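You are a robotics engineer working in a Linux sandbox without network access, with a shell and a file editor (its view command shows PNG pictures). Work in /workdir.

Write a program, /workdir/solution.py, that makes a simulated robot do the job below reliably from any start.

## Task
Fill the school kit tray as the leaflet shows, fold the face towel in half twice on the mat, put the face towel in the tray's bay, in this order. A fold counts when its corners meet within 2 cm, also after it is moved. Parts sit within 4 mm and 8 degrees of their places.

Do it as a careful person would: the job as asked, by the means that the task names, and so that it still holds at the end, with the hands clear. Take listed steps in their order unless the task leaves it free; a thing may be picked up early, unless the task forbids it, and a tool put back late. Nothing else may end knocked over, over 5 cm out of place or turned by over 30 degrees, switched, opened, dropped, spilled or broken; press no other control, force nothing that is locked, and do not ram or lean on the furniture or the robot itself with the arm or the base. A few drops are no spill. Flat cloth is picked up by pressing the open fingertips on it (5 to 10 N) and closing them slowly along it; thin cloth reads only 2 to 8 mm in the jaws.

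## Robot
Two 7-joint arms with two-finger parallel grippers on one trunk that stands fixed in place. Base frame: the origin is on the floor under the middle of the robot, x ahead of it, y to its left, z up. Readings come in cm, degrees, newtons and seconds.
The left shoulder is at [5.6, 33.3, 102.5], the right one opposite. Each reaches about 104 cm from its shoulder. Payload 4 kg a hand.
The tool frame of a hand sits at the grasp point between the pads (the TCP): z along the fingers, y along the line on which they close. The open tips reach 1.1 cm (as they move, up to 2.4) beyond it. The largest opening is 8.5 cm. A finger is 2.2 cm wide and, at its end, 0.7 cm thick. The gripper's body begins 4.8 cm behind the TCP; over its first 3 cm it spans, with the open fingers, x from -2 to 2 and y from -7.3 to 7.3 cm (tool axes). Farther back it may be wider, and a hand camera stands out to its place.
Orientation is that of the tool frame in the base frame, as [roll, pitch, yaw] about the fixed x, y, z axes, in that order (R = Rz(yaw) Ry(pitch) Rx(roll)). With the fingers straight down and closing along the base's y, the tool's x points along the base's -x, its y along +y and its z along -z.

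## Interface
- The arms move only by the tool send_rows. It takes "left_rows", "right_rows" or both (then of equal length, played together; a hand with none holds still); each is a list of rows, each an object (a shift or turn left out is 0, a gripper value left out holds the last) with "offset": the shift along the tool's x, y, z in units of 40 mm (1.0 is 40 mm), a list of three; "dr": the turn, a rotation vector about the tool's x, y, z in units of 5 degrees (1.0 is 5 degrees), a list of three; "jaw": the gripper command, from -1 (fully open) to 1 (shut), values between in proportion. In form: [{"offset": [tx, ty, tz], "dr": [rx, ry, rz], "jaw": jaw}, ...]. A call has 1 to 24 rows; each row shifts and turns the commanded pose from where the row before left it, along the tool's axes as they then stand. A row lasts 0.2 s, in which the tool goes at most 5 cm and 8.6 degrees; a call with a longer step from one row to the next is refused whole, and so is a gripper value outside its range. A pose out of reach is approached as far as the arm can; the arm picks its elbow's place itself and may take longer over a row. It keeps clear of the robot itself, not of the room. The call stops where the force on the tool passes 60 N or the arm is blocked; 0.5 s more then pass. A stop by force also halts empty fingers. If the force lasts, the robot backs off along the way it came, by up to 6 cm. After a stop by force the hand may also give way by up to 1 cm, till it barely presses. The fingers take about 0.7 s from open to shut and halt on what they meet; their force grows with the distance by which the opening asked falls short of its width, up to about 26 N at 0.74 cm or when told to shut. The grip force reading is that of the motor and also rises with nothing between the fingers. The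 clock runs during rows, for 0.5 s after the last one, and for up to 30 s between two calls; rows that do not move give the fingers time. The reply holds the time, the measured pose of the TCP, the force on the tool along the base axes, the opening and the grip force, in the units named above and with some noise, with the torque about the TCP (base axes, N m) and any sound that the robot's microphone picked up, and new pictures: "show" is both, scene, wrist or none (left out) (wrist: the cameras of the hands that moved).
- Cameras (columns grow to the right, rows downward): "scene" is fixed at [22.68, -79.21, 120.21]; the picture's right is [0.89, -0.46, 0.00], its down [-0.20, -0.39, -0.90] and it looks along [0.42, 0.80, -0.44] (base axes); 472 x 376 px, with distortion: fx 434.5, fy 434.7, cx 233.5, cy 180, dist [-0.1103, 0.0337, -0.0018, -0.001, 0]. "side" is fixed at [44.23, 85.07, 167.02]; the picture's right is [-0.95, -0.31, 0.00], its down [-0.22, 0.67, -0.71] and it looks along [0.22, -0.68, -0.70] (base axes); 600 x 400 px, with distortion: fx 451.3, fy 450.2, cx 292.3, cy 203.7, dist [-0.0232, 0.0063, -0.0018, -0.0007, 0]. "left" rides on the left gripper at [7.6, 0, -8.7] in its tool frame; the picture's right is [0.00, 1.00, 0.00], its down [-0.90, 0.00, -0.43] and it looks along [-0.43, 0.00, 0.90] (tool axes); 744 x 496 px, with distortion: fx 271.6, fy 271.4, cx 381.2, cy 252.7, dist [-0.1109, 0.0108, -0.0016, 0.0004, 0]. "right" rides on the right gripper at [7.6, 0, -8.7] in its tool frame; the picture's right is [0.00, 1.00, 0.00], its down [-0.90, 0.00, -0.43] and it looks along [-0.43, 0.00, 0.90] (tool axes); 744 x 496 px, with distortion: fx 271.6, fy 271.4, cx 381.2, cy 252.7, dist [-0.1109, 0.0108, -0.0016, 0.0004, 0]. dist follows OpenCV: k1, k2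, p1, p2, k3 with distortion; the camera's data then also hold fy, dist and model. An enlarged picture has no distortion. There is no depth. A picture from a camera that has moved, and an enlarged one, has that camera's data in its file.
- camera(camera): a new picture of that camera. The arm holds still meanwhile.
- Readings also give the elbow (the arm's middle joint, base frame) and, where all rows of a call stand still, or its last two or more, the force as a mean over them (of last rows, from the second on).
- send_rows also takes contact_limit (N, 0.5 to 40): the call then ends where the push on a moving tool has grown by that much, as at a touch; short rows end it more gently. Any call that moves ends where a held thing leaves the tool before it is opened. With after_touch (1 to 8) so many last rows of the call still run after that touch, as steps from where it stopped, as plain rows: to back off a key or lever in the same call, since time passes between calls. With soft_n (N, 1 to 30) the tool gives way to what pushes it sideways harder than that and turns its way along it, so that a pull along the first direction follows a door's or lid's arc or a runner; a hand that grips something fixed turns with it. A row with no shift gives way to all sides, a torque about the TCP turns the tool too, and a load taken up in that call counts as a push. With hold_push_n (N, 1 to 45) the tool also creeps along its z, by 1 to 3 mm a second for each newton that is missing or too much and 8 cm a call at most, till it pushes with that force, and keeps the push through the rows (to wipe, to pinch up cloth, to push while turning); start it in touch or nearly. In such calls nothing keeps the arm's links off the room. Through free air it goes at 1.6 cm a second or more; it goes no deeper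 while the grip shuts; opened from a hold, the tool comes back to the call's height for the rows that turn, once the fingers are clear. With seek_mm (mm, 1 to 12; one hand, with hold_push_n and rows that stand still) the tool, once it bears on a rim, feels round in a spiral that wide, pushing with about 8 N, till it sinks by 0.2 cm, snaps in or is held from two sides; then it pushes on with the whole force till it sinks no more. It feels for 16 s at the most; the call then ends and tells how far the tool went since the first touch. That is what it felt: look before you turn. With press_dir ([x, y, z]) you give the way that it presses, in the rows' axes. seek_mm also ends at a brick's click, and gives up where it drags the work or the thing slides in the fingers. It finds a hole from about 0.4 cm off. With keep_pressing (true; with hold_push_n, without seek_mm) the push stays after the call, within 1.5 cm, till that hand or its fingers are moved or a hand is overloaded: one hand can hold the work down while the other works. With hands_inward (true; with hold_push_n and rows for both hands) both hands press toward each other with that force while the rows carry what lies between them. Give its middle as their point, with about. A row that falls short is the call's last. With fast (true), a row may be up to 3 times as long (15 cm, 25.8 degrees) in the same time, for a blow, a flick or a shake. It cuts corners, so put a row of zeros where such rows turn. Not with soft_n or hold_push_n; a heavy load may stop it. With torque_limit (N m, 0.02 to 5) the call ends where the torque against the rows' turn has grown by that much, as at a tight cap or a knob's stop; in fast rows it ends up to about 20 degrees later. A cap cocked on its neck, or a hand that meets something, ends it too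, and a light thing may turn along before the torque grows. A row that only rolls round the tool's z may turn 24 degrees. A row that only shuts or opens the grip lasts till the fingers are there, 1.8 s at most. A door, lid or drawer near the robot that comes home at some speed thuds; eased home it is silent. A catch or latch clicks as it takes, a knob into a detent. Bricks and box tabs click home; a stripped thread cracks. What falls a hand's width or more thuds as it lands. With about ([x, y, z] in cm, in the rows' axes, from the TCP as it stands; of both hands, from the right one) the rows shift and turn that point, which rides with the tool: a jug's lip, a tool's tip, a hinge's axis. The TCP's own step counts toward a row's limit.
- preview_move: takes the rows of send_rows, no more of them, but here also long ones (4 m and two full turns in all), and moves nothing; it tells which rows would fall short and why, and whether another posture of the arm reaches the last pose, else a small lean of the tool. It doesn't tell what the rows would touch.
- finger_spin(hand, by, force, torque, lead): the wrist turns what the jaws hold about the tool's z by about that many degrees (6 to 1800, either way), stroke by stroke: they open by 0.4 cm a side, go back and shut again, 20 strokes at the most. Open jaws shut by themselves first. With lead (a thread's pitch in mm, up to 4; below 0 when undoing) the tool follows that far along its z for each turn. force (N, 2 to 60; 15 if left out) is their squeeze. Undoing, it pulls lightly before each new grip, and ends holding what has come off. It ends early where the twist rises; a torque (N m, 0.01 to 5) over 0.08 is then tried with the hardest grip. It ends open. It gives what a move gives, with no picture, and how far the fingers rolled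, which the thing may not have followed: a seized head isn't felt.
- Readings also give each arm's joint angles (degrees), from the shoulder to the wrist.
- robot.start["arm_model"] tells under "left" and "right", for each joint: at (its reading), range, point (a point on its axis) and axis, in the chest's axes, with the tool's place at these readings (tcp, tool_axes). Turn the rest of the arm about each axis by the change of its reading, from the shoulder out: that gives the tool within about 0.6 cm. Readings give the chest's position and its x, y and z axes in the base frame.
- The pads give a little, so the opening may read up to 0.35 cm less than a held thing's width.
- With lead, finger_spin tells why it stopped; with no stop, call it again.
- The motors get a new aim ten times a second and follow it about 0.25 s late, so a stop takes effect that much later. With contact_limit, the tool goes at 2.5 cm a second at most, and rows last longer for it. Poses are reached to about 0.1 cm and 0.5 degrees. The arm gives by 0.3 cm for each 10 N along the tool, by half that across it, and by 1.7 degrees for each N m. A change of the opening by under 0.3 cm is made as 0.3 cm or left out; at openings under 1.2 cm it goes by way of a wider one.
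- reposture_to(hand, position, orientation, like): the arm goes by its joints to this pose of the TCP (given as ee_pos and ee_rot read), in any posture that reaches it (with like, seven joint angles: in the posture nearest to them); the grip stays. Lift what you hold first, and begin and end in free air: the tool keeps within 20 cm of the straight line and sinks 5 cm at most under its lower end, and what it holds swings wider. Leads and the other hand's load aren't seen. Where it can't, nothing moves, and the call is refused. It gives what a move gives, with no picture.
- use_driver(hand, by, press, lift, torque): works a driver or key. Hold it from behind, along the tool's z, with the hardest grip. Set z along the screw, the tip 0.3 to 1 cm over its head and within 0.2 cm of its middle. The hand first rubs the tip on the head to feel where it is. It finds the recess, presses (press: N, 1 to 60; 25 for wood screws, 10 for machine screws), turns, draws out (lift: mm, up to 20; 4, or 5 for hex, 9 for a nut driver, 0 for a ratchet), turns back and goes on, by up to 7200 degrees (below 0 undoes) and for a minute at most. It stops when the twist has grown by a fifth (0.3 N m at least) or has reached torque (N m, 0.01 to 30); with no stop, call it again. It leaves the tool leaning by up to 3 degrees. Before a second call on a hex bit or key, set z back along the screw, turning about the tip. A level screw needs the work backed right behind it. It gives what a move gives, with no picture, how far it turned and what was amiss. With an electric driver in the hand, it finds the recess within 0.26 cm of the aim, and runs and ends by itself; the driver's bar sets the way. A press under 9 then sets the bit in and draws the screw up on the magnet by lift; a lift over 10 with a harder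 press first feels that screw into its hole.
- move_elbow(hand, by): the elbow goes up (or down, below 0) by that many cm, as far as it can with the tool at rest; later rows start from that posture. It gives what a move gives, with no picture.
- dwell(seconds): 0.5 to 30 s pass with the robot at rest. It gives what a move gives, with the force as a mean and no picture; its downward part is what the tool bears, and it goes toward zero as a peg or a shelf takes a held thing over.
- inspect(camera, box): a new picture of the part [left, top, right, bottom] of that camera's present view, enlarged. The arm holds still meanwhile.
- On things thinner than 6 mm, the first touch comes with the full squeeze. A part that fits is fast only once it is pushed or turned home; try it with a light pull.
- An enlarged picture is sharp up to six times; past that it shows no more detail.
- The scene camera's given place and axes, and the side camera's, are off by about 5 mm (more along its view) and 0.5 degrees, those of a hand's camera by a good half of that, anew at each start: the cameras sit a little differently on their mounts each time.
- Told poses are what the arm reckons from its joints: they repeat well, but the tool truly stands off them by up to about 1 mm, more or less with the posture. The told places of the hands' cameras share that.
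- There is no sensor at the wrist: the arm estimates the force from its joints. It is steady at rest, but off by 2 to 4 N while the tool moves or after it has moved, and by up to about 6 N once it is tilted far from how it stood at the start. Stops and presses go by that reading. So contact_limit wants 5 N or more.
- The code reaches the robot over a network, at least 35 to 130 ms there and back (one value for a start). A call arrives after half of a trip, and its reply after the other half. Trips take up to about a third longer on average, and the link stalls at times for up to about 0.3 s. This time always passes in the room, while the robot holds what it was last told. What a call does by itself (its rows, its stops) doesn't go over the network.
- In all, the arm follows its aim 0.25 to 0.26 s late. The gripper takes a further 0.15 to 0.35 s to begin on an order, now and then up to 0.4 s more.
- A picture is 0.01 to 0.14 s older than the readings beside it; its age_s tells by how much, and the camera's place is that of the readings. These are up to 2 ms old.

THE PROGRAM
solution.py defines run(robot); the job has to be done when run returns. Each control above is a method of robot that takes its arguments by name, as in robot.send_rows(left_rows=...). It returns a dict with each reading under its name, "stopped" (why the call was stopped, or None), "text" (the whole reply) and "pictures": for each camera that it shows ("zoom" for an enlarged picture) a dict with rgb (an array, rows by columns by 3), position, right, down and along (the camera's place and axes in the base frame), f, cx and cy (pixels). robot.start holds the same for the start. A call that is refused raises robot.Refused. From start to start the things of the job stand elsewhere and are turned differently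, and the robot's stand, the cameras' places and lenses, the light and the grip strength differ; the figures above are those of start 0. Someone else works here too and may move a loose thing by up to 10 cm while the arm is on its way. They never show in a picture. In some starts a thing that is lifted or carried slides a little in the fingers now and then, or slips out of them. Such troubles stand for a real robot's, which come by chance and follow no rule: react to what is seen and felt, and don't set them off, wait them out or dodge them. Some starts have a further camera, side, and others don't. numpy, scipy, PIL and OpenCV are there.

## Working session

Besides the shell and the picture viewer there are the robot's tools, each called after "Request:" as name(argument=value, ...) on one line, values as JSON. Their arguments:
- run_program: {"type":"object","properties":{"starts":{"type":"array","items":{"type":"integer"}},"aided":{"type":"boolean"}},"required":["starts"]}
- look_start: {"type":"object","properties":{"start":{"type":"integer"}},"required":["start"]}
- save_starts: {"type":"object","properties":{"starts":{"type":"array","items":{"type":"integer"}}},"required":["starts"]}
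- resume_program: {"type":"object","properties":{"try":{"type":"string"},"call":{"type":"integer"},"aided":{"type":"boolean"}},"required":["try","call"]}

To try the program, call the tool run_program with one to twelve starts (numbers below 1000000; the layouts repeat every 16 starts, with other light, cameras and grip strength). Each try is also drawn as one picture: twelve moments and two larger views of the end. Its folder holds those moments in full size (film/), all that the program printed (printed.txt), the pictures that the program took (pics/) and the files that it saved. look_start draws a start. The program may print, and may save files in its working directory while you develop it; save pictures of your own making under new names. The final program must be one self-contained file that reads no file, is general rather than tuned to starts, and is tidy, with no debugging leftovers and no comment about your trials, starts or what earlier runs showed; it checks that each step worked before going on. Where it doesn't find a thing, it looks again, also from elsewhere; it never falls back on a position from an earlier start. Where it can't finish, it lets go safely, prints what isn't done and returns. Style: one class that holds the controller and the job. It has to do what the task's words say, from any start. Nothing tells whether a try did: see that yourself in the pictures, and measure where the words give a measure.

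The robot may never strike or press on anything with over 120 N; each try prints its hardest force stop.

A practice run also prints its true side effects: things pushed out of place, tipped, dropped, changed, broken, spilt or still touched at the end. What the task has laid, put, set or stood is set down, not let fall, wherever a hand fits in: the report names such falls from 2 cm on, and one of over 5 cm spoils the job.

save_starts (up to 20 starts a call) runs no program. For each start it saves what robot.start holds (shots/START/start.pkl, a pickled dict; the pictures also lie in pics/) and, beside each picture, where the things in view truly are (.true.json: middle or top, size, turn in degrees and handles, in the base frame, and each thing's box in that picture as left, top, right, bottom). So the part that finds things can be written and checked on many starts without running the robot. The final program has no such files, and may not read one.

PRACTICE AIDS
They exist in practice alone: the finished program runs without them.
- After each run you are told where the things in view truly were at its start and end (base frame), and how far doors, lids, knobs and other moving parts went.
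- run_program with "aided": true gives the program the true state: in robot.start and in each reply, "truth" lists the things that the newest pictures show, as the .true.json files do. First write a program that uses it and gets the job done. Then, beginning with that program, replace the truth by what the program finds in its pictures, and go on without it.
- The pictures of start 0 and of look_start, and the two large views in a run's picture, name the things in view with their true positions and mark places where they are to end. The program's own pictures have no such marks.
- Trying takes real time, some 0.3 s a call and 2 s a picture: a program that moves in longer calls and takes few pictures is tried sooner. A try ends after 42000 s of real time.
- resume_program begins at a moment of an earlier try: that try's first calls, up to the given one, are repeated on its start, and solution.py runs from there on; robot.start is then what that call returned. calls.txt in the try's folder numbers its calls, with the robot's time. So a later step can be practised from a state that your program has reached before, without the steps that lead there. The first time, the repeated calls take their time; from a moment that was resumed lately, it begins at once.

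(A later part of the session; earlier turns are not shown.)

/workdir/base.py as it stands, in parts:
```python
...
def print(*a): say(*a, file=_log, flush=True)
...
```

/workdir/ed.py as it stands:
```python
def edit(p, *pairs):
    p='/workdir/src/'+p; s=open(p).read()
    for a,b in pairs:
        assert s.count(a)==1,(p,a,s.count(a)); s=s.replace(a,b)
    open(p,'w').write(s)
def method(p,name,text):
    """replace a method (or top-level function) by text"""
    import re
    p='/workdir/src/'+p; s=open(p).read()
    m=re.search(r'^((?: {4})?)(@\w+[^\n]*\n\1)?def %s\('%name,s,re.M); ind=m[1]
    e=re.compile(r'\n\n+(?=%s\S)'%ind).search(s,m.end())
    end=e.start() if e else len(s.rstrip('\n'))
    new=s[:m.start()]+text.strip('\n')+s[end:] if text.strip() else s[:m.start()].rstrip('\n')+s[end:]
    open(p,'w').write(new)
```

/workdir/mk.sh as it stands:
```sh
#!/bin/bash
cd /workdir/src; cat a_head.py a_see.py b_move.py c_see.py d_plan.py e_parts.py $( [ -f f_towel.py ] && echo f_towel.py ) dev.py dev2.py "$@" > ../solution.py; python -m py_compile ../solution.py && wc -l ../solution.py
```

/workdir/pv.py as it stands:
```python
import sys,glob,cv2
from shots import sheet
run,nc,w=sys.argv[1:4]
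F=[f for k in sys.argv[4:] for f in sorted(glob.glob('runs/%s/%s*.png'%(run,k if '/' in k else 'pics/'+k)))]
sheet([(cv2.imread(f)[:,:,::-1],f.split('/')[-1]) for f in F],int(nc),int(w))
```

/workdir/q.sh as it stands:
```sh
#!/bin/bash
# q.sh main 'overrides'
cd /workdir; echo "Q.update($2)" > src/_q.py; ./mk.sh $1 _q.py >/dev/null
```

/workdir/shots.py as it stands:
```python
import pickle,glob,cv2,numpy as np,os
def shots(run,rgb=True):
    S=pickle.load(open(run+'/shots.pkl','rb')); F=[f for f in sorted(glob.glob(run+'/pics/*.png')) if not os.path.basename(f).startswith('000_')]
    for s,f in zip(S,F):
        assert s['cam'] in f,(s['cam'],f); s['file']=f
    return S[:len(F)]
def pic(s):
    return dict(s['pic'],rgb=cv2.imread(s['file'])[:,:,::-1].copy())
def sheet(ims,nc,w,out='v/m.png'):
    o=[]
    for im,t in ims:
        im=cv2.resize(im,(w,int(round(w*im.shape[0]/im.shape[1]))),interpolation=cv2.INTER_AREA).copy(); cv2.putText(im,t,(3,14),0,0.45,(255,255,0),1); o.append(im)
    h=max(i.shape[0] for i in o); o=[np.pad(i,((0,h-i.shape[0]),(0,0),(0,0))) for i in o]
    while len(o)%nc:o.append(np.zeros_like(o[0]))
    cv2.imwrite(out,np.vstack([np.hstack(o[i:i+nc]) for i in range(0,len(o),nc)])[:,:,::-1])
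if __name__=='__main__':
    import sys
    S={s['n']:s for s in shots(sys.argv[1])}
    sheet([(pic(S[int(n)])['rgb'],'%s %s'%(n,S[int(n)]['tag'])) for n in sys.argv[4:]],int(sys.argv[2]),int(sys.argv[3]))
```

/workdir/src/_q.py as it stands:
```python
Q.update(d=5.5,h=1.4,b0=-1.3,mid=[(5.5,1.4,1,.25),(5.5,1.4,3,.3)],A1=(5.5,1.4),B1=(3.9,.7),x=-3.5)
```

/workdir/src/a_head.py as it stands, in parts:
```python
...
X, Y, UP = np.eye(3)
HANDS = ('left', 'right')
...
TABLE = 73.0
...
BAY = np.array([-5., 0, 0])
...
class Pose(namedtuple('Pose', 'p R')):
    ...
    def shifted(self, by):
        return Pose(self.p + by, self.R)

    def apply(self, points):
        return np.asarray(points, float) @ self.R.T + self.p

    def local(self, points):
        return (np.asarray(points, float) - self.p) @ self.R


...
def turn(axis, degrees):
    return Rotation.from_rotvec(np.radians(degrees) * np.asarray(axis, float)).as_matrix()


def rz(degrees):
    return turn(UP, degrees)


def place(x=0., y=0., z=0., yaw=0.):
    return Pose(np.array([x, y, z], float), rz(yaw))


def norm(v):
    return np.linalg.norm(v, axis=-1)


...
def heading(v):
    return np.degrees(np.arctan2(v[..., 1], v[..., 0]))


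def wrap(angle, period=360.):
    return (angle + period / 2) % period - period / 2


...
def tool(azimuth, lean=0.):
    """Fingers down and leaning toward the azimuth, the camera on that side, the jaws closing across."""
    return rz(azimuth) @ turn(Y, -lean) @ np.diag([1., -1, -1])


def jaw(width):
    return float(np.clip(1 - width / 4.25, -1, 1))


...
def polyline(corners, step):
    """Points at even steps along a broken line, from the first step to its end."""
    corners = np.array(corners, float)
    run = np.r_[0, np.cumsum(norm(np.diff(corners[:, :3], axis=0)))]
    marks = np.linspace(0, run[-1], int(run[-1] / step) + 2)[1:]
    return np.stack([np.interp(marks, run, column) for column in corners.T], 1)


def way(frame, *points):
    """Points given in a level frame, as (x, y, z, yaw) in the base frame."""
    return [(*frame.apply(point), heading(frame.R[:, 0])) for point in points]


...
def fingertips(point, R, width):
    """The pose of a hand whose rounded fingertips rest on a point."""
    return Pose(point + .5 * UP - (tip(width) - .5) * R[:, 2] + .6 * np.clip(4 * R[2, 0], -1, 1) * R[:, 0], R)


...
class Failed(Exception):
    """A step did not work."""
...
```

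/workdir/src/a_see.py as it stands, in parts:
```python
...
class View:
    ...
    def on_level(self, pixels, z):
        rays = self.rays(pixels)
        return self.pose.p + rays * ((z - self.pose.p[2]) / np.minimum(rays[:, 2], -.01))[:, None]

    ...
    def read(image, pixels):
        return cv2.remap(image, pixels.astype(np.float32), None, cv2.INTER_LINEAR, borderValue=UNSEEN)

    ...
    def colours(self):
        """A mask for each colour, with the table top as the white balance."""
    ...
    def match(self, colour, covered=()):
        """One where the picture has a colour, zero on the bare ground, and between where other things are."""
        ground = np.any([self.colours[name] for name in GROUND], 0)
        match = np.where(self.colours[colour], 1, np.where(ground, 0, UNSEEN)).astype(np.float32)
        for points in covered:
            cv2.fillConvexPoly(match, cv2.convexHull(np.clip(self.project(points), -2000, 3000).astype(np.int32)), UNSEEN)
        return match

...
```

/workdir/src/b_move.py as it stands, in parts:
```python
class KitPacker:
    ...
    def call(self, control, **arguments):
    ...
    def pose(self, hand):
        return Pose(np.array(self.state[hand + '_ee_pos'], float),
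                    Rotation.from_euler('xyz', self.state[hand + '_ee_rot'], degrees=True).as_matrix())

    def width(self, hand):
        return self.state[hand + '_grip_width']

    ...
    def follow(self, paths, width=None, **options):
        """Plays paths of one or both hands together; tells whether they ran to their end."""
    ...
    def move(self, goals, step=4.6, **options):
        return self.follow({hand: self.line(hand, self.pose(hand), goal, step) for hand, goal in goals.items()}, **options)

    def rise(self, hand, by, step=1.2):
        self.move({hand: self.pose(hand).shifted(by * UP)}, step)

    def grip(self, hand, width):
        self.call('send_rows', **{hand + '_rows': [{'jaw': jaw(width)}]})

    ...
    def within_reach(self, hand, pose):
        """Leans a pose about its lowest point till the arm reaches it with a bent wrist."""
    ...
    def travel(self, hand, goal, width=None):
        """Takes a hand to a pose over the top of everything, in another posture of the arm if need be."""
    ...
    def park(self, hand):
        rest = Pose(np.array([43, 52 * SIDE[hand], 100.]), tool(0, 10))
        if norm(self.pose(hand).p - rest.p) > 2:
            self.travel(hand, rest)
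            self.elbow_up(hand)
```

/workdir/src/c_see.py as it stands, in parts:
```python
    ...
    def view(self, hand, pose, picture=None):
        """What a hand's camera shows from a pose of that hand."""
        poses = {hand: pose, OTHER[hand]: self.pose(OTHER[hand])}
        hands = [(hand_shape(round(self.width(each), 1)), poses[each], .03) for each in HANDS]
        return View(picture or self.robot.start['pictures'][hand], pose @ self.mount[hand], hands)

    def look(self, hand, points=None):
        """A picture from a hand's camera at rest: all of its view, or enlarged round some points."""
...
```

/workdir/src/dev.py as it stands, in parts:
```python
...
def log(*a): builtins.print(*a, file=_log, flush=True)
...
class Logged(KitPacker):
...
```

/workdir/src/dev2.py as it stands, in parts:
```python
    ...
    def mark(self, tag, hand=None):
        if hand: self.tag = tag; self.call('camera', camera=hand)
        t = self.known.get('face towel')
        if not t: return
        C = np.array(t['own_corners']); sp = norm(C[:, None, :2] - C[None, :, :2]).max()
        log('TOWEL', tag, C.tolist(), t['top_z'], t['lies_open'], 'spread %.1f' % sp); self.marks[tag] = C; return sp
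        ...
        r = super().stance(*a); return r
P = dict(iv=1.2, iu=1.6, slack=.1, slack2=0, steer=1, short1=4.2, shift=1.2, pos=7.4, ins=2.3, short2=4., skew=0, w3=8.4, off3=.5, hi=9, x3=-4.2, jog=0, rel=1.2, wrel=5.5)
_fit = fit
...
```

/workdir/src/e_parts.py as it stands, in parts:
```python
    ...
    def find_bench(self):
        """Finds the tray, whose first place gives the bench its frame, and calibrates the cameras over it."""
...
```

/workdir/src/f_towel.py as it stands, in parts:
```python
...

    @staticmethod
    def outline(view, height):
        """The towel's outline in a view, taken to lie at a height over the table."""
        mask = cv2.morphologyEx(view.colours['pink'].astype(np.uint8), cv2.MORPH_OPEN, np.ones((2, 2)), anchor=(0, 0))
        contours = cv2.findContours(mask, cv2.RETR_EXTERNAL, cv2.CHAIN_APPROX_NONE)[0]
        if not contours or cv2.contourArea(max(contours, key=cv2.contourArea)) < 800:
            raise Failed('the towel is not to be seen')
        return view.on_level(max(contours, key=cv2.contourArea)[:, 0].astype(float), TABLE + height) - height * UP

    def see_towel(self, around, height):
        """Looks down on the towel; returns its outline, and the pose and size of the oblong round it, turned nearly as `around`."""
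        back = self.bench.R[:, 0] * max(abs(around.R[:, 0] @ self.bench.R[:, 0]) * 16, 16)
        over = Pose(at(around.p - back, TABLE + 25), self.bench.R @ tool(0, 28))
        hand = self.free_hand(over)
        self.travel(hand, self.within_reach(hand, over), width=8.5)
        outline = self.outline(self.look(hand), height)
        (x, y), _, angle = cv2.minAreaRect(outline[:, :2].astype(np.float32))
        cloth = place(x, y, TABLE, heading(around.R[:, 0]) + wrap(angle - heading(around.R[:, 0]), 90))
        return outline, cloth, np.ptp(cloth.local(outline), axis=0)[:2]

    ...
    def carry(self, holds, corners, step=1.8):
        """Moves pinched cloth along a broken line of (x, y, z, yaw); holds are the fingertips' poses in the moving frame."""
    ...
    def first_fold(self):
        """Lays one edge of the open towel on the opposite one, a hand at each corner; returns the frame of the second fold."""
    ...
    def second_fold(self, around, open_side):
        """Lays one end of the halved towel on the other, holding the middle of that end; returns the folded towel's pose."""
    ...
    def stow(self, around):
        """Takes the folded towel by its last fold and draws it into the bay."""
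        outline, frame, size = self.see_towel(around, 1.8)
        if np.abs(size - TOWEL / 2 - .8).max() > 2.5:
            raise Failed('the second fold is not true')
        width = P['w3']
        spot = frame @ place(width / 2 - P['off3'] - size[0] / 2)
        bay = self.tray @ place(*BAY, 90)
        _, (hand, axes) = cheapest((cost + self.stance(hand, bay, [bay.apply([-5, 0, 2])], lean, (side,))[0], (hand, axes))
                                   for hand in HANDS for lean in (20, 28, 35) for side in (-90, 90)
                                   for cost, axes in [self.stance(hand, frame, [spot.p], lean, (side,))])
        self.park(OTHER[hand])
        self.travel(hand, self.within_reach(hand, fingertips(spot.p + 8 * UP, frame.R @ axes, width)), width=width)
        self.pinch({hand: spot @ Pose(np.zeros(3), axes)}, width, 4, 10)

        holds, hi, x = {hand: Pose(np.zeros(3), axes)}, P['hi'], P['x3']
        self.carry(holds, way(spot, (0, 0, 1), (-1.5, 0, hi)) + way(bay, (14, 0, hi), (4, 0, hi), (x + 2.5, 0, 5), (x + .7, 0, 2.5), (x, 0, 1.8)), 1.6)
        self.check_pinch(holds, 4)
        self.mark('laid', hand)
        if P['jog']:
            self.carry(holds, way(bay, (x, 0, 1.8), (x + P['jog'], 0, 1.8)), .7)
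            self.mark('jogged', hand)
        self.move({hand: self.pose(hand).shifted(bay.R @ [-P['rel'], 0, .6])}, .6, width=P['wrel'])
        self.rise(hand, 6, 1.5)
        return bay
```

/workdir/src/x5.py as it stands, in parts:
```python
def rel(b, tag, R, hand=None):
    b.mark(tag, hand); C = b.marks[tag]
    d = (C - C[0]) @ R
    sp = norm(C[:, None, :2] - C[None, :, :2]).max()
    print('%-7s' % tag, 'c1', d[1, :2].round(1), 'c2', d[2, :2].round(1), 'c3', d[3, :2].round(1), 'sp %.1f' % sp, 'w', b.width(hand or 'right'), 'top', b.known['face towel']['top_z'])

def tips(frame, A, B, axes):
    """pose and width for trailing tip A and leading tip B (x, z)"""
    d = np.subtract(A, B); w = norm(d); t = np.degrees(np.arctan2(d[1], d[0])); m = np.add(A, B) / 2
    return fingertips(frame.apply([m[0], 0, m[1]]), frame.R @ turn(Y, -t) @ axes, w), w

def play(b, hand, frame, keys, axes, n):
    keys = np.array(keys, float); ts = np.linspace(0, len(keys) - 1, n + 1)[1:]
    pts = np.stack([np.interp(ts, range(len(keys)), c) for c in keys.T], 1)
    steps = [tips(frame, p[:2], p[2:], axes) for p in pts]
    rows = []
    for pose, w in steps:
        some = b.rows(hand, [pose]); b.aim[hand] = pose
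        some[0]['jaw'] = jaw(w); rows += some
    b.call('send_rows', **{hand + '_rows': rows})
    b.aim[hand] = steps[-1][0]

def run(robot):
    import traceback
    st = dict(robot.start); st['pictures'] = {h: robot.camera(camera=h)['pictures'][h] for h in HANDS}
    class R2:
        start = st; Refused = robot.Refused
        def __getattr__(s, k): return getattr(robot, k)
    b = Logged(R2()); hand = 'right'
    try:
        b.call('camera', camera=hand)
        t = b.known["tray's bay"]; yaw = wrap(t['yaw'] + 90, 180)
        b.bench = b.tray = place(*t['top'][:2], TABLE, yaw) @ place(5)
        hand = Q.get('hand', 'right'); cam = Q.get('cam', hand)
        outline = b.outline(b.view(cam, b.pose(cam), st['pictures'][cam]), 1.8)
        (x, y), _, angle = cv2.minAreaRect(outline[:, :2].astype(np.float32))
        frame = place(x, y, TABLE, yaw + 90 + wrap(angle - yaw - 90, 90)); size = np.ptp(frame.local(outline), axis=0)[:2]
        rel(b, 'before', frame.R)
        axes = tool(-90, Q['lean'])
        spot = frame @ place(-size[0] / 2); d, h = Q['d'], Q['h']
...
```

View /workdir/v/m.png

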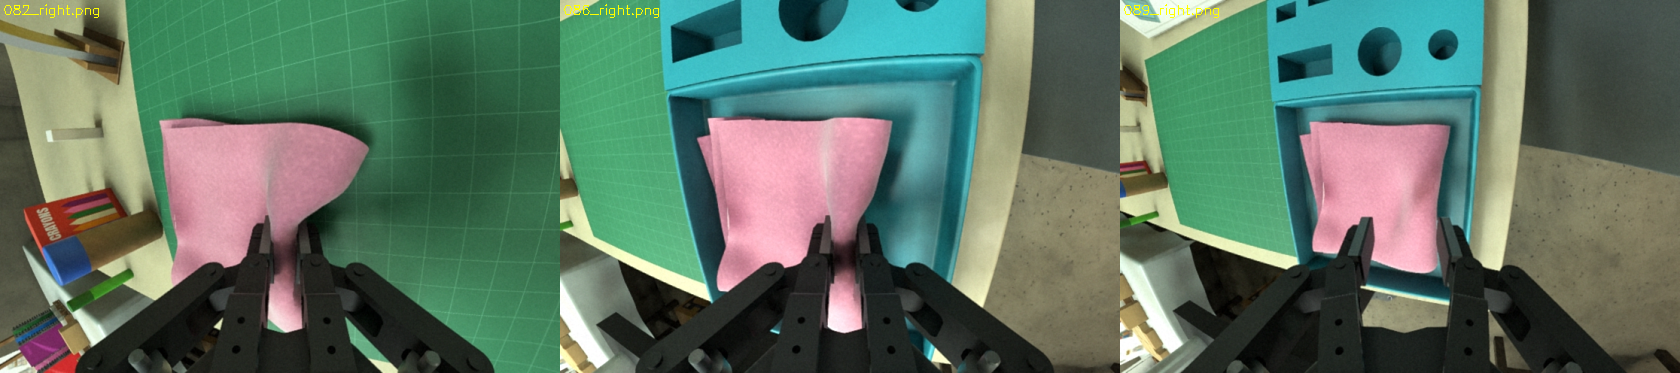

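```bash
cd /workdir; cat > src/x6.py <<'EOF'
def rel(b, tag, F, hand=None):
    b.mark(tag, hand); C = b.marks[tag]
    d = (C - C[0]) @ F.R
    sp = norm(C[:, None, :2] - C[None, :, :2]).max()
    print('%-7s' % tag, 'c0', F.local(C[0])[:2].round(1), 'c1', d[1, :2].round(1), 'c2', d[2, :2].round(1), 'c3', d[3, :2].round(1), 'sp %.1f' % sp, 'w', b.width(hand or 'right'), 'top', b.known['face towel']['top_z'])

def run(robot):
    import traceback
    st = dict(robot.start); st['pictures'] = {h: robot.camera(camera=h)['pictures'][h] for h in HANDS}
    class R2:
        start = st; Refused = robot.Refused
        def __getattr__(s, k): return getattr(robot, k)
    b = Logged(R2()); hand = Q.get('hand', 'right'); cam = Q.get('cam', hand)
    try:
        b.call('camera', camera=cam)
        t = b.known["tray's bay"]; yaw = wrap(t['yaw'] + 90, 180)
        b.bench = b.tray = place(*t['top'][:2], TABLE, yaw) @ place(5)
        outline = b.outline(b.view(cam, b.pose(cam), st['pictures'][cam]), 1.8)
        (x, y), _, angle = cv2.minAreaRect(outline[:, :2].astype(np.float32))
        frame = place(x, y, TABLE, yaw + 90 + wrap(angle - yaw - 90, 90)); size = np.ptp(frame.local(outline), axis=0)[:2]
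        if Q.get('all'): rel(b, 'before', frame)
        if cam != hand: b.park(cam)
        axes = tool(-90, Q['lean']); w = Q['w']
        spot = frame @ place(w / 2 - Q['off'] - size[0] / 2, Q['y'])
        ax0 = turn(Y, -Q['t0']) @ axes
        b.travel(hand, fingertips(spot.p + 5 * UP, frame.R @ ax0, w), width=w)
        b.move({hand: fingertips(spot.p + 1.6 * UP, frame.R @ ax0, w)}, 2.)
        n = Q['n']; R = b.pose(hand).R
        rows = [{}] * 3 + [{'jaw': jaw(o), 'offset': (frame.R[:, 0] @ R * Q['drag'] / n / 4).tolist()} for o in np.linspace(w, 0, n + 1)[1:]]
        b.call('send_rows', **{hand + '_rows': rows}, hold_push_n=Q['force'], press_dir=(-R[2]).tolist())
        if Q.get('all'): rel(b, 'pinched', frame, hand)
        b.rise(hand, 2, 1.)
        bay = b.tray @ place(*BAY, 90); spot = spot @ place(Q['drag'])
        def go(keys, step):
            b.follow({hand: [b.within_reach(hand, fingertips(v[:3], rz(v[3]) @ turn(Y, -v[4]) @ axes, 1.6)) for v in polyline(keys, step)]})
        def K(f, pts): return [(*f.apply(p[:3]), heading(f.R[:, 0]) + p[3], p[4]) for p in pts]
        go(K(spot, Q['up']) + K(bay, Q['lay']), Q['step'])
        rel(b, 'laid', bay, hand)
        last = Q['lay'][-1]
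        for i, jog in enumerate(Q['jogs']):
            go(K(bay, [last] + jog), .7); last = jog[-1]
            rel(b, 'jog%d' % i, bay, hand)
        b.move({hand: b.pose(hand).shifted(bay.R @ Q['rel'])}, .6, width=Q['open'])
        b.move({hand: b.pose(hand).shifted(bay.R @ [0, 0, 6])}, 1.5)
        rel(b, 'final', bay, hand)
    except Exception as e:
        log(traceback.format_exc()); print('ERROR', repr(e))
Q = dict(lean=10, w=8.4, off=.5, y=0, t0=0, n=4, drag=0, force=10, step=1.6, up=[(0, 0, 3, 0, 0), (-1.5, 0, 9, 0, 0)],
         lay=[(14, 0, 9, 0, 0), (4, 0, 9, 0, 0), (0, 0, 5, 0, 0), (-1.8, 0, 2.5, 0, 0), (-2.5, 0, 2, 0, 0)],
         jogs=[[(0, 0, 2, 0, 0)], [(2, 0, 2, 0, 0)], [(2, -2, 2, 0, 0)]], rel=[-1.2, 0, .6], open=5.5)
EOF
./q.sh x6.py "all=1"
```

```text
(no output)
```

Request:
resume_program(try="019_start19", call=55, aided=true)

```text
start 19: the program ran to its end; ended at 130 s after 20 calls; force stops 0; side effects: none; picture: runs/022_start19/film.png
truly, at the start (base frame, cm): crayon box middle [65.9, 22.9, 77.7], turned -142.0 degrees; yellow squared notebook middle [84.7, 19.8, 80.6], turned -121.0 degrees; eraser middle [76.1, 23.3, 75.8], turned -97.0 degrees; pencil tube middle [64.7, 15.3, 78.0], turned -20.0 degrees; glue stick middle [67.1, 31.4, 77.2], turned -101.0 degrees; highlighter middle [55.4, 26.0, 77.5], turned -110.0 degrees; face towel middle [72.0, -6.9, 73.3], its own corners [[58.3, 10.6, 73.3], [54.7, -19.4, 73.4], [84.8, -23.7, 73.3], [88.4, 6.3, 73.6]], 100% lying open; mat top [71.6, -4.5, 73.0], turned -90.0 degrees; tray's bay top [65.6, -36.0, 73.4], turned -90.0 degrees; kit tray middle [70.6, -36.0, 74.7], turned -90.0 degrees
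truly, at the end (base frame, cm): crayon box middle [65.9, 22.9, 77.7], turned -142.0 degrees; yellow squared notebook middle [84.7, 19.8, 80.6], turned -121.0 degrees; eraser middle [76.1, 23.3, 75.8], turned -97.0 degrees; pencil tube middle [64.7, 15.3, 78.0], turned -20.0 degrees; glue stick middle [67.1, 31.4, 77.2], turned -101.0 degrees; highlighter middle [55.4, 26.0, 77.5], turned -110.0 degrees; face towel middle [67.3, -34.9, 75.2], its own corners [[74.4, -29.9, 73.7], [74.9, -29.1, 75.1], [74.9, -29.6, 75.9], [73.6, -31.2, 73.7]], 23% lying open; mat top [71.6, -4.5, 73.0], turned -90.0 degrees; tray's bay top [65.6, -36.0, 73.4], turned -90.0 degrees; kit tray middle [70.6, -36.0, 74.7], turned -90.0 degrees; leaflet middle [100.4, -12.6, 86.3], turned -91.0 degrees; tall riser middle [18.0, 80.5, 79.0], turned 0.0 degrees
before  c0 [ 7.3 -7. ] c1 [ 0.1 -0.7] c2 [-1.1 -0. ] c3 [-0.4  0.2] sp 1.4 w 8.53 top 76.5
pinched c0 [ 4.8 -7.1] c1 [-0.  -0.7] c2 [-1.   0.1] c3 [-0.4  0.2] sp 1.3 w 1.68 top 78.3
laid    c0 [ 5.2 -7.8] c1 [ 0.1 -0.4] c2 [-1.4 -0. ] c3 [-1.2  0.3] sp 1.6 w 1.57 top 79.2
jog0    c0 [ 5.2 -8. ] c1 [ 0.1 -0.7] c2 [-1.1 -0.5] c3 [-1.2  0.5] sp 1.8 w 1.57 top 79.6
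jog1    c0 [ 5.8 -8.3] c1 [ 0.3 -0.8] c2 [-0.7 -0.7] c3 [-1.3  0.6] sp 2.1 w 1.59 top 79.4
jog2    c0 [ 6.1 -8.7] c1 [ 0.7 -0.6] c2 [ 0.1 -0.6] c3 [-1.4  0.7] sp 2.5 w 1.59 top 79.3
final   c0 [ 6.1 -8.8] c1 [ 0.8 -0.5] c2 [ 0.3 -0.5] c3 [-1.3  0.8] sp 2.5 w 5.48 top 78.6
```

```bash
cd /workdir; d=$(ls runs | tail -1); python pv.py $d 3 500 08 09 1
```

```text
(no output)
```

View /workdir/v/m.png

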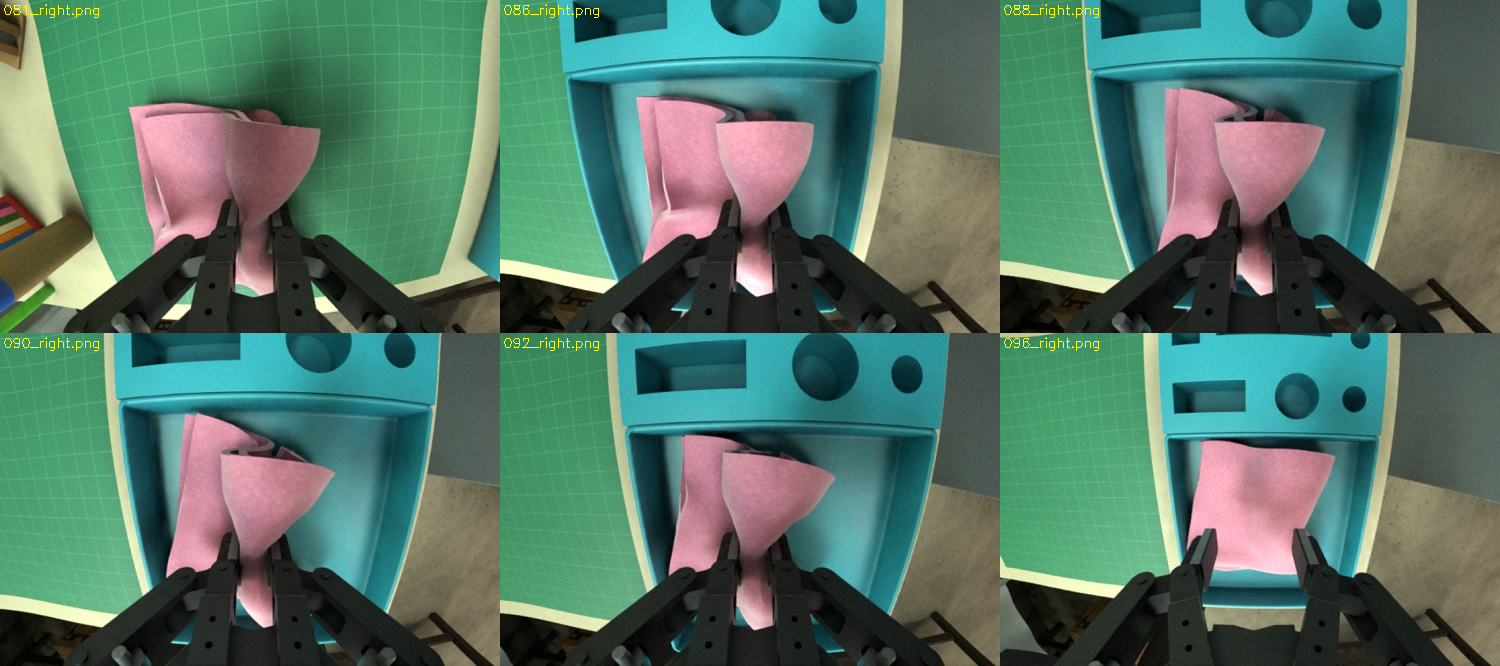

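```bash
cd /workdir; python - <<'EOF'
s=open('src/x6.py').read(); s5=open('src/x5.py').read()
head=s[:s.index('def run')]+s5[s5.index('def tips'):s5.index('def run')]
body=s[s.index('def run'):s.index("        axes = tool(-90")]
open('src/x7.py','w').write(head+body+'''        frame = frame @ place(yaw=180); axes = tool(90, Q['lean'])
        spot = frame @ place(-size[0] / 2, Q['y']); keys = Q['keys']
        pose, w = tips(spot, keys[0][:2], keys[0][2:], axes)
        b.travel(hand, pose.shifted(4 * UP), width=w)
        b.move({hand: pose}, 1.)
        play(b, hand, spot, keys, axes, Q['n'])
        aim = b.aim[hand]; b.grip(hand, 0); b.aim[hand] = aim
        rel(b, 'pinched', frame, hand)
        bay = b.tray @ place(*BAY, -90)
        def go(keys, step):
            b.follow({hand: [b.within_reach(hand, fingertips(v[:3], rz(v[3]) @ turn(Y, -v[4]) @ axes, 1.6)) for v in polyline(keys, step)]})
        def K(f, pts): return [(*f.apply(p[:3]), heading(f.R[:, 0]) + p[3], p[4]) for p in pts]
        go(K(spot, Q['up']) + K(bay, Q['lay']), Q['step'])
        rel(b, 'laid', bay, hand)
        b.move({hand: b.pose(hand).shifted(bay.R @ Q['rel'])}, .6, width=Q['open'])
        b.move({hand: b.pose(hand).shifted(bay.R @ [-1, 0, 6])}, 1.5)
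        rel(b, 'final', bay, hand)
    except Exception as e:
        log(traceback.format_exc()); print('ERROR', repr(e))
Q = dict(lean=10, y=0, n=8, keys=[(4.2, 1.3, -1, .15), (4.2, 1.3, .8, .15), (4.2, 1.3, 2.6, .5)], step=2,
         up=[(3.4, 0, 1, 0, 25), (4, 0, 7, 0, 15), (9, 0, 14, 0, 0), (12, 0, 18, 0, 0)],
         lay=[(7, 0, 18, 0, 0), (7, 0, 14, 0, 0), (2, 0, 10, 0, 10), (-2.5, 0, 4, 0, 18), (-4, 0, 1.8, 0, 18)], rel=[-1.2, 0, .3], open=4.2)
''')
EOF
./q.sh x7.py ""
```

```text
(no output)
```

Request:
resume_program(try="019_start19", call=55, aided=true)

```text
start 19: the program ran to its end; ended at 129 s after 14 calls; force stops 1, the hardest at 75 N; side effects: none; picture: runs/023_start19/film.png
truly, at the start (base frame, cm): crayon box middle [65.9, 22.9, 77.7], turned -142.0 degrees; yellow squared notebook middle [84.7, 19.8, 80.6], turned -121.0 degrees; eraser middle [76.1, 23.3, 75.8], turned -97.0 degrees; pencil tube middle [64.7, 15.3, 78.0], turned -20.0 degrees; glue stick middle [67.1, 31.4, 77.2], turned -101.0 degrees; highlighter middle [55.4, 26.0, 77.5], turned -110.0 degrees; face towel middle [72.0, -6.9, 73.3], its own corners [[58.3, 10.6, 73.3], [54.7, -19.4, 73.4], [84.8, -23.7, 73.3], [88.4, 6.3, 73.6]], 100% lying open; mat top [71.6, -4.5, 73.0], turned -90.0 degrees; tray's bay top [65.6, -36.0, 73.4], turned -90.0 degrees; kit tray middle [70.6, -36.0, 74.7], turned -90.0 degrees
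truly, at the end (base frame, cm): crayon box middle [65.9, 22.9, 77.7], turned -142.0 degrees; yellow squared notebook middle [84.7, 19.8, 80.6], turned -121.0 degrees; eraser middle [76.1, 23.3, 75.8], turned -97.0 degrees; pencil tube middle [64.6, 15.3, 78.0], turned -20.0 degrees; glue stick middle [67.1, 31.4, 77.2], turned -101.0 degrees; highlighter middle [55.4, 26.0, 77.5], turned -110.0 degrees; face towel middle [65.9, -39.0, 75.7], its own corners [[73.5, -37.2, 76.6], [74.3, -37.0, 77.9], [73.7, -38.9, 78.1], [72.8, -38.5, 76.1]], 18% lying open; mat top [71.6, -4.5, 73.0], turned -90.0 degrees; tray's bay top [65.6, -36.0, 73.4], turned -90.0 degrees; kit tray middle [70.6, -36.0, 74.7], turned -90.0 degrees; leaflet middle [100.4, -12.6, 86.3], turned -91.0 degrees; tall riser middle [18.0, 80.5, 79.0], turned 0.0 degrees
pinched c0 [-7.2  5.8] c1 [0.4 0.8] c2 [1.9 0.1] c3 [-0.2  0.2] sp 2.1 w 0.84 top 77.8
laid    c0 [0.3 6.7] c1 [0.2 0.4] c2 [ 1.5 -0.5] c3 [ 1.1 -0. ] sp 1.6 w 0.81 top 80.9
final   c0 [1.2 7.9] c1 [-0.2  0.8] c2 [1.7 0.2] c3 [ 1.3 -0.7] sp 2.1 w 4.21 top 81.4
```

```bash
cd /workdir; d=$(ls runs | tail -1); grep send runs/$d/log.txt | cut -c1-90; python pv.py $d 3 500 08 09 1
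```

```text
2 t109 send 15 R [67.05  6.82 79.86] F [-2.2, -0.3, 0.8] w 5.31 0.1 q [40, 84, 3, 2, 13, 9
3 t111 send 5 R [67.    6.85 75.89] F [-0.8, -0.2, 5.7] w 5.31 0.5 q [40, 87, 14, 2, 3, 94
4 t114 send 8 R [66.5   5.79 76.29] F [1.3, 0.8, 8.6] w 1.71 4.7 q [41, 87, 33, 1, -13, 96
5 t116 send 1 R [66.46  5.7  76.6 ] F [-0.7, -1.1, 12.5] w 0.84 28.0 q [41, 86, 33, 1, -13
7 t122 send 24 R [ 65.11 -32.12  86.93] F [-0.7, 1.0, 0.3] w 0.75 25.5 q [3, 40, 13, 85, -
8 t127 send 17 R [ 66.05 -37.61  78.33] F [-0.4, -1.7, 6.1] w 0.81 26.4 q [17, 50, 28, 89,
10 t128 send 3 R [ 65.92 -36.44  78.54] F [0.5, -2.0, 2.0] w 4.21 0.3 q [18, 50, 28, 89, -
11 t129 send 5 R [ 65.84 -35.44  84.51] F [-0.8, -0.1, -0.3] w 4.21 0.0 q [21, 45, 31, 87,
```

View /workdir/v/m.png

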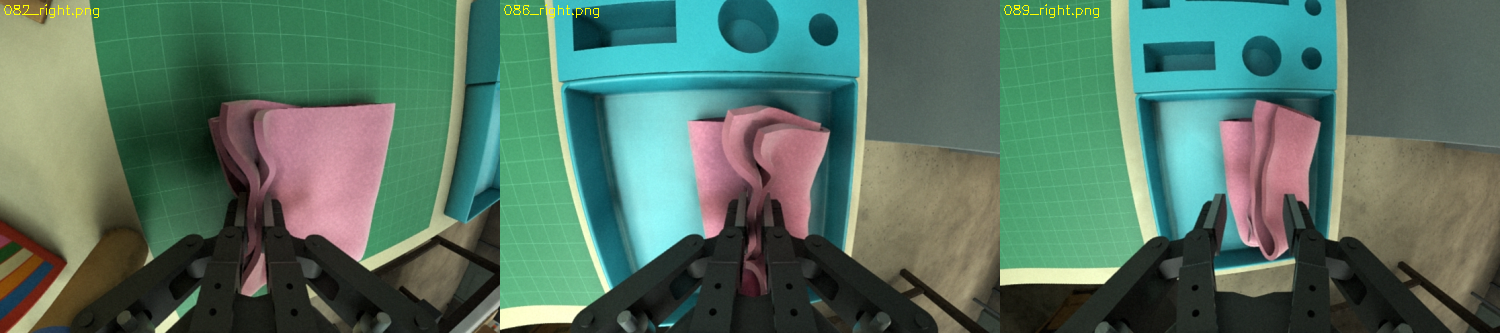

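```bash
cd /workdir; python - <<'EOF'
from ed import *
method('f_towel.py','outline','''
    @staticmethod
    def outline(view, height, whole=True):
        """The towel's outline in a view, taken to lie at a height over the table; fingers may cut it into pieces."""
        mask = cv2.morphologyEx(view.colours['pink'].astype(np.uint8), cv2.MORPH_OPEN, np.ones((2, 2)), anchor=(0, 0))
        pieces = sorted(cv2.findContours(mask, cv2.RETR_EXTERNAL, cv2.CHAIN_APPROX_NONE)[0], key=cv2.contourArea, reverse=True)
        if not pieces or cv2.contourArea(pieces[0]) < 800:
            raise Failed('the towel is not to be seen')
        pieces = pieces[:1] if whole else [piece for piece in pieces if cv2.contourArea(piece) > 60]
        return view.on_level(np.vstack(pieces)[:, 0].astype(float), TABLE + height) - height * UP
''')
edit('f_towel.py',("outline = self.outline(self.look(hand), height)\n        near","outline = self.outline(self.look(hand), height, False)\n        near"),
("for hand in HANDS for lean in (20, 28, 35) for side in (-90, 90)","for hand in HANDS for lean in (10, 20, 28, 35) for side in (-90, 90)"),
("""        self.carry(holds, way(spot, (0, 0, 1), (-1.5, 0, hi)) + way(bay, (14, 0, hi), (4, 0, hi), (x + 2.5, 0, 5), (x + .7, 0, 2.5), (x, 0, 1.8)), 1.6)
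""","""        self.mark('pinched', hand)
        self.rise(hand, 2, 1.)
        self.carry(holds, way(spot, (0, 0, 3), (-1.5, 0, hi)) + way(bay, (14, 0, hi), (4, 0, hi), (x + 2.5, 0, 5), (x + .7, 0, P['z3'] + .5), (x, 0, P['z3'])), 1.6)
"""),("""        if P['jog']:
            self.carry(holds, way(bay, (x, 0, 1.8), (x + P['jog'], 0, 1.8)), .7)
            self.mark('jogged', hand)
""",""))
edit('dev2.py',("x3=-4.2, jog=0,","x3=-3., z3=2.2,"))
open('src/x4.py','w').write('''def run(robot):
    import traceback
    b = Logged(robot); rng = np.random.default_rng(int(abs(robot.start['pictures']['scene']['position'][0]) * 100))
    for k, v in VARY.items(): P[k] = float(rng.choice(v))
    log('P', P)
    try:
        b.find_bench()
        around, side = b.first_fold()
        around = b.second_fold(around, side)
        bay = b.stow(around)
        b.mark('final', 'right')
    except Exception as e:
        log(traceback.format_exc()); print('ERROR', repr(e))
    print('real', round(time.time() - b.t0))
VARY = {}
''')
EOF
cat > tstat.py <<'EOF'
import sys,re,glob,numpy as np,ast
np.set_printoptions(suppress=True,precision=1,formatter={'float':lambda x:'%4.1f'%x})
keys=[a for a in sys.argv[1:] if not a[0].isdigit()]
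for d in [d for a in sys.argv[1:] if a[0].isdigit() for d in sorted(glob.glob('runs/%s_*'%a),key=lambda s:int(s.split('start')[1]))]:
    L=open(d+'/log.txt').read().split('\n'); st=int(d.split('start')[1])
    P=next((ast.literal_eval(l[2:]) for l in L if l.startswith('P ')),{})
    T=[(m[1],np.array(ast.literal_eval(m[2])),i) for i,l in enumerate(L) for m in [re.match(r'TOWEL (\S+) (\[\[.*\]\])',l)] if m]
    out='%3d L%-2d %s'%(st,st%16,' '.join('%s=%g'%(k,P[k]) for k in keys))
    cl=[(float(m[1]),i) for i,l in enumerate(L) for m in [re.search(r'cloth .* yaw (\S+)',l)] if m]
    tray=[float(m[1]) for l in L for m in [re.search(r'tray .* yaw (\S+)',l)] if m]
    order=None
    for tag,C,i in T:
        if tag=='seen0.5': C0=C; continue
        yaw=[y for y,j in cl if j<i][-1] if tag in('seen1.0','seen1.8','pinched') else tray[-1]+90
        a=np.radians(yaw); R=np.array([[np.cos(a),-np.sin(a)],[np.sin(a),np.cos(a)]]); c=C[:,:2]@R
        if tag=='seen1.0':
            moved=np.argsort(-np.linalg.norm(C-C0,axis=1))[:2]; rest=[k for k in range(4) if k not in moved]
            t0,t1=sorted(moved,key=lambda k:-c[k,0]); b3,b2=sorted(rest,key=lambda k:-c[k,0]); order=[t0,t1,b2,b3]
            sg=np.sign((C[:,:2].mean(0)-C0[:,:2].mean(0))@R[:,1]+0)
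            sg=np.sign(((C[moved]-C0[moved])[:,:2].mean(0))@R[:,1])
            f=np.array([1,sg]); out+=' | f1 0-3%s 1-2%s'%((c[t0]-c[b3])*f,(c[t1]-c[b2])*f); continue
        if order is None or tag in('pinched','laid'): continue
        c=c[order]*f; sp=np.linalg.norm(c[:,None]-c[None],axis=2).max()
        out+=' | %s%s%s%s %.1f'%(tag[-3:],*(c[1:]-c[0]),sp)
    print(out, *[l[10:] for l in L if l.startswith('<run')])
EOF
./mk.sh x4.py; python tstat.py 019
```

```text
1605 ../solution.py
Traceback (most recent call last):
  File "/workdir/tstat.py", line 6, in <module>
    P=next((ast.literal_eval(l[2:]) for l in L if l.startswith('P ')),{})
  File "/workdir/tstat.py", line 6, in <genexpr>
    P=next((ast.literal_eval(l[2:]) for l in L if l.startswith('P ')),{})
            ~~~~~~~~~~~~~~~~^^^^^^^
    return _convert(node_or_string)
    return dict(zip(map(_convert, node.keys),
                    map(_convert, node.values)))
    return _convert_signed_num(node)
    return _convert_num(node)
    _raise_malformed_node(node)
    ~~~~~~~~~~~~~~~~~~~~~^^^^^^
    raise ValueError(msg + f': {node!r}')
ValueError: malformed node or string on line 1: <ast.Call object at 0x7f2a6411ab90>
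```

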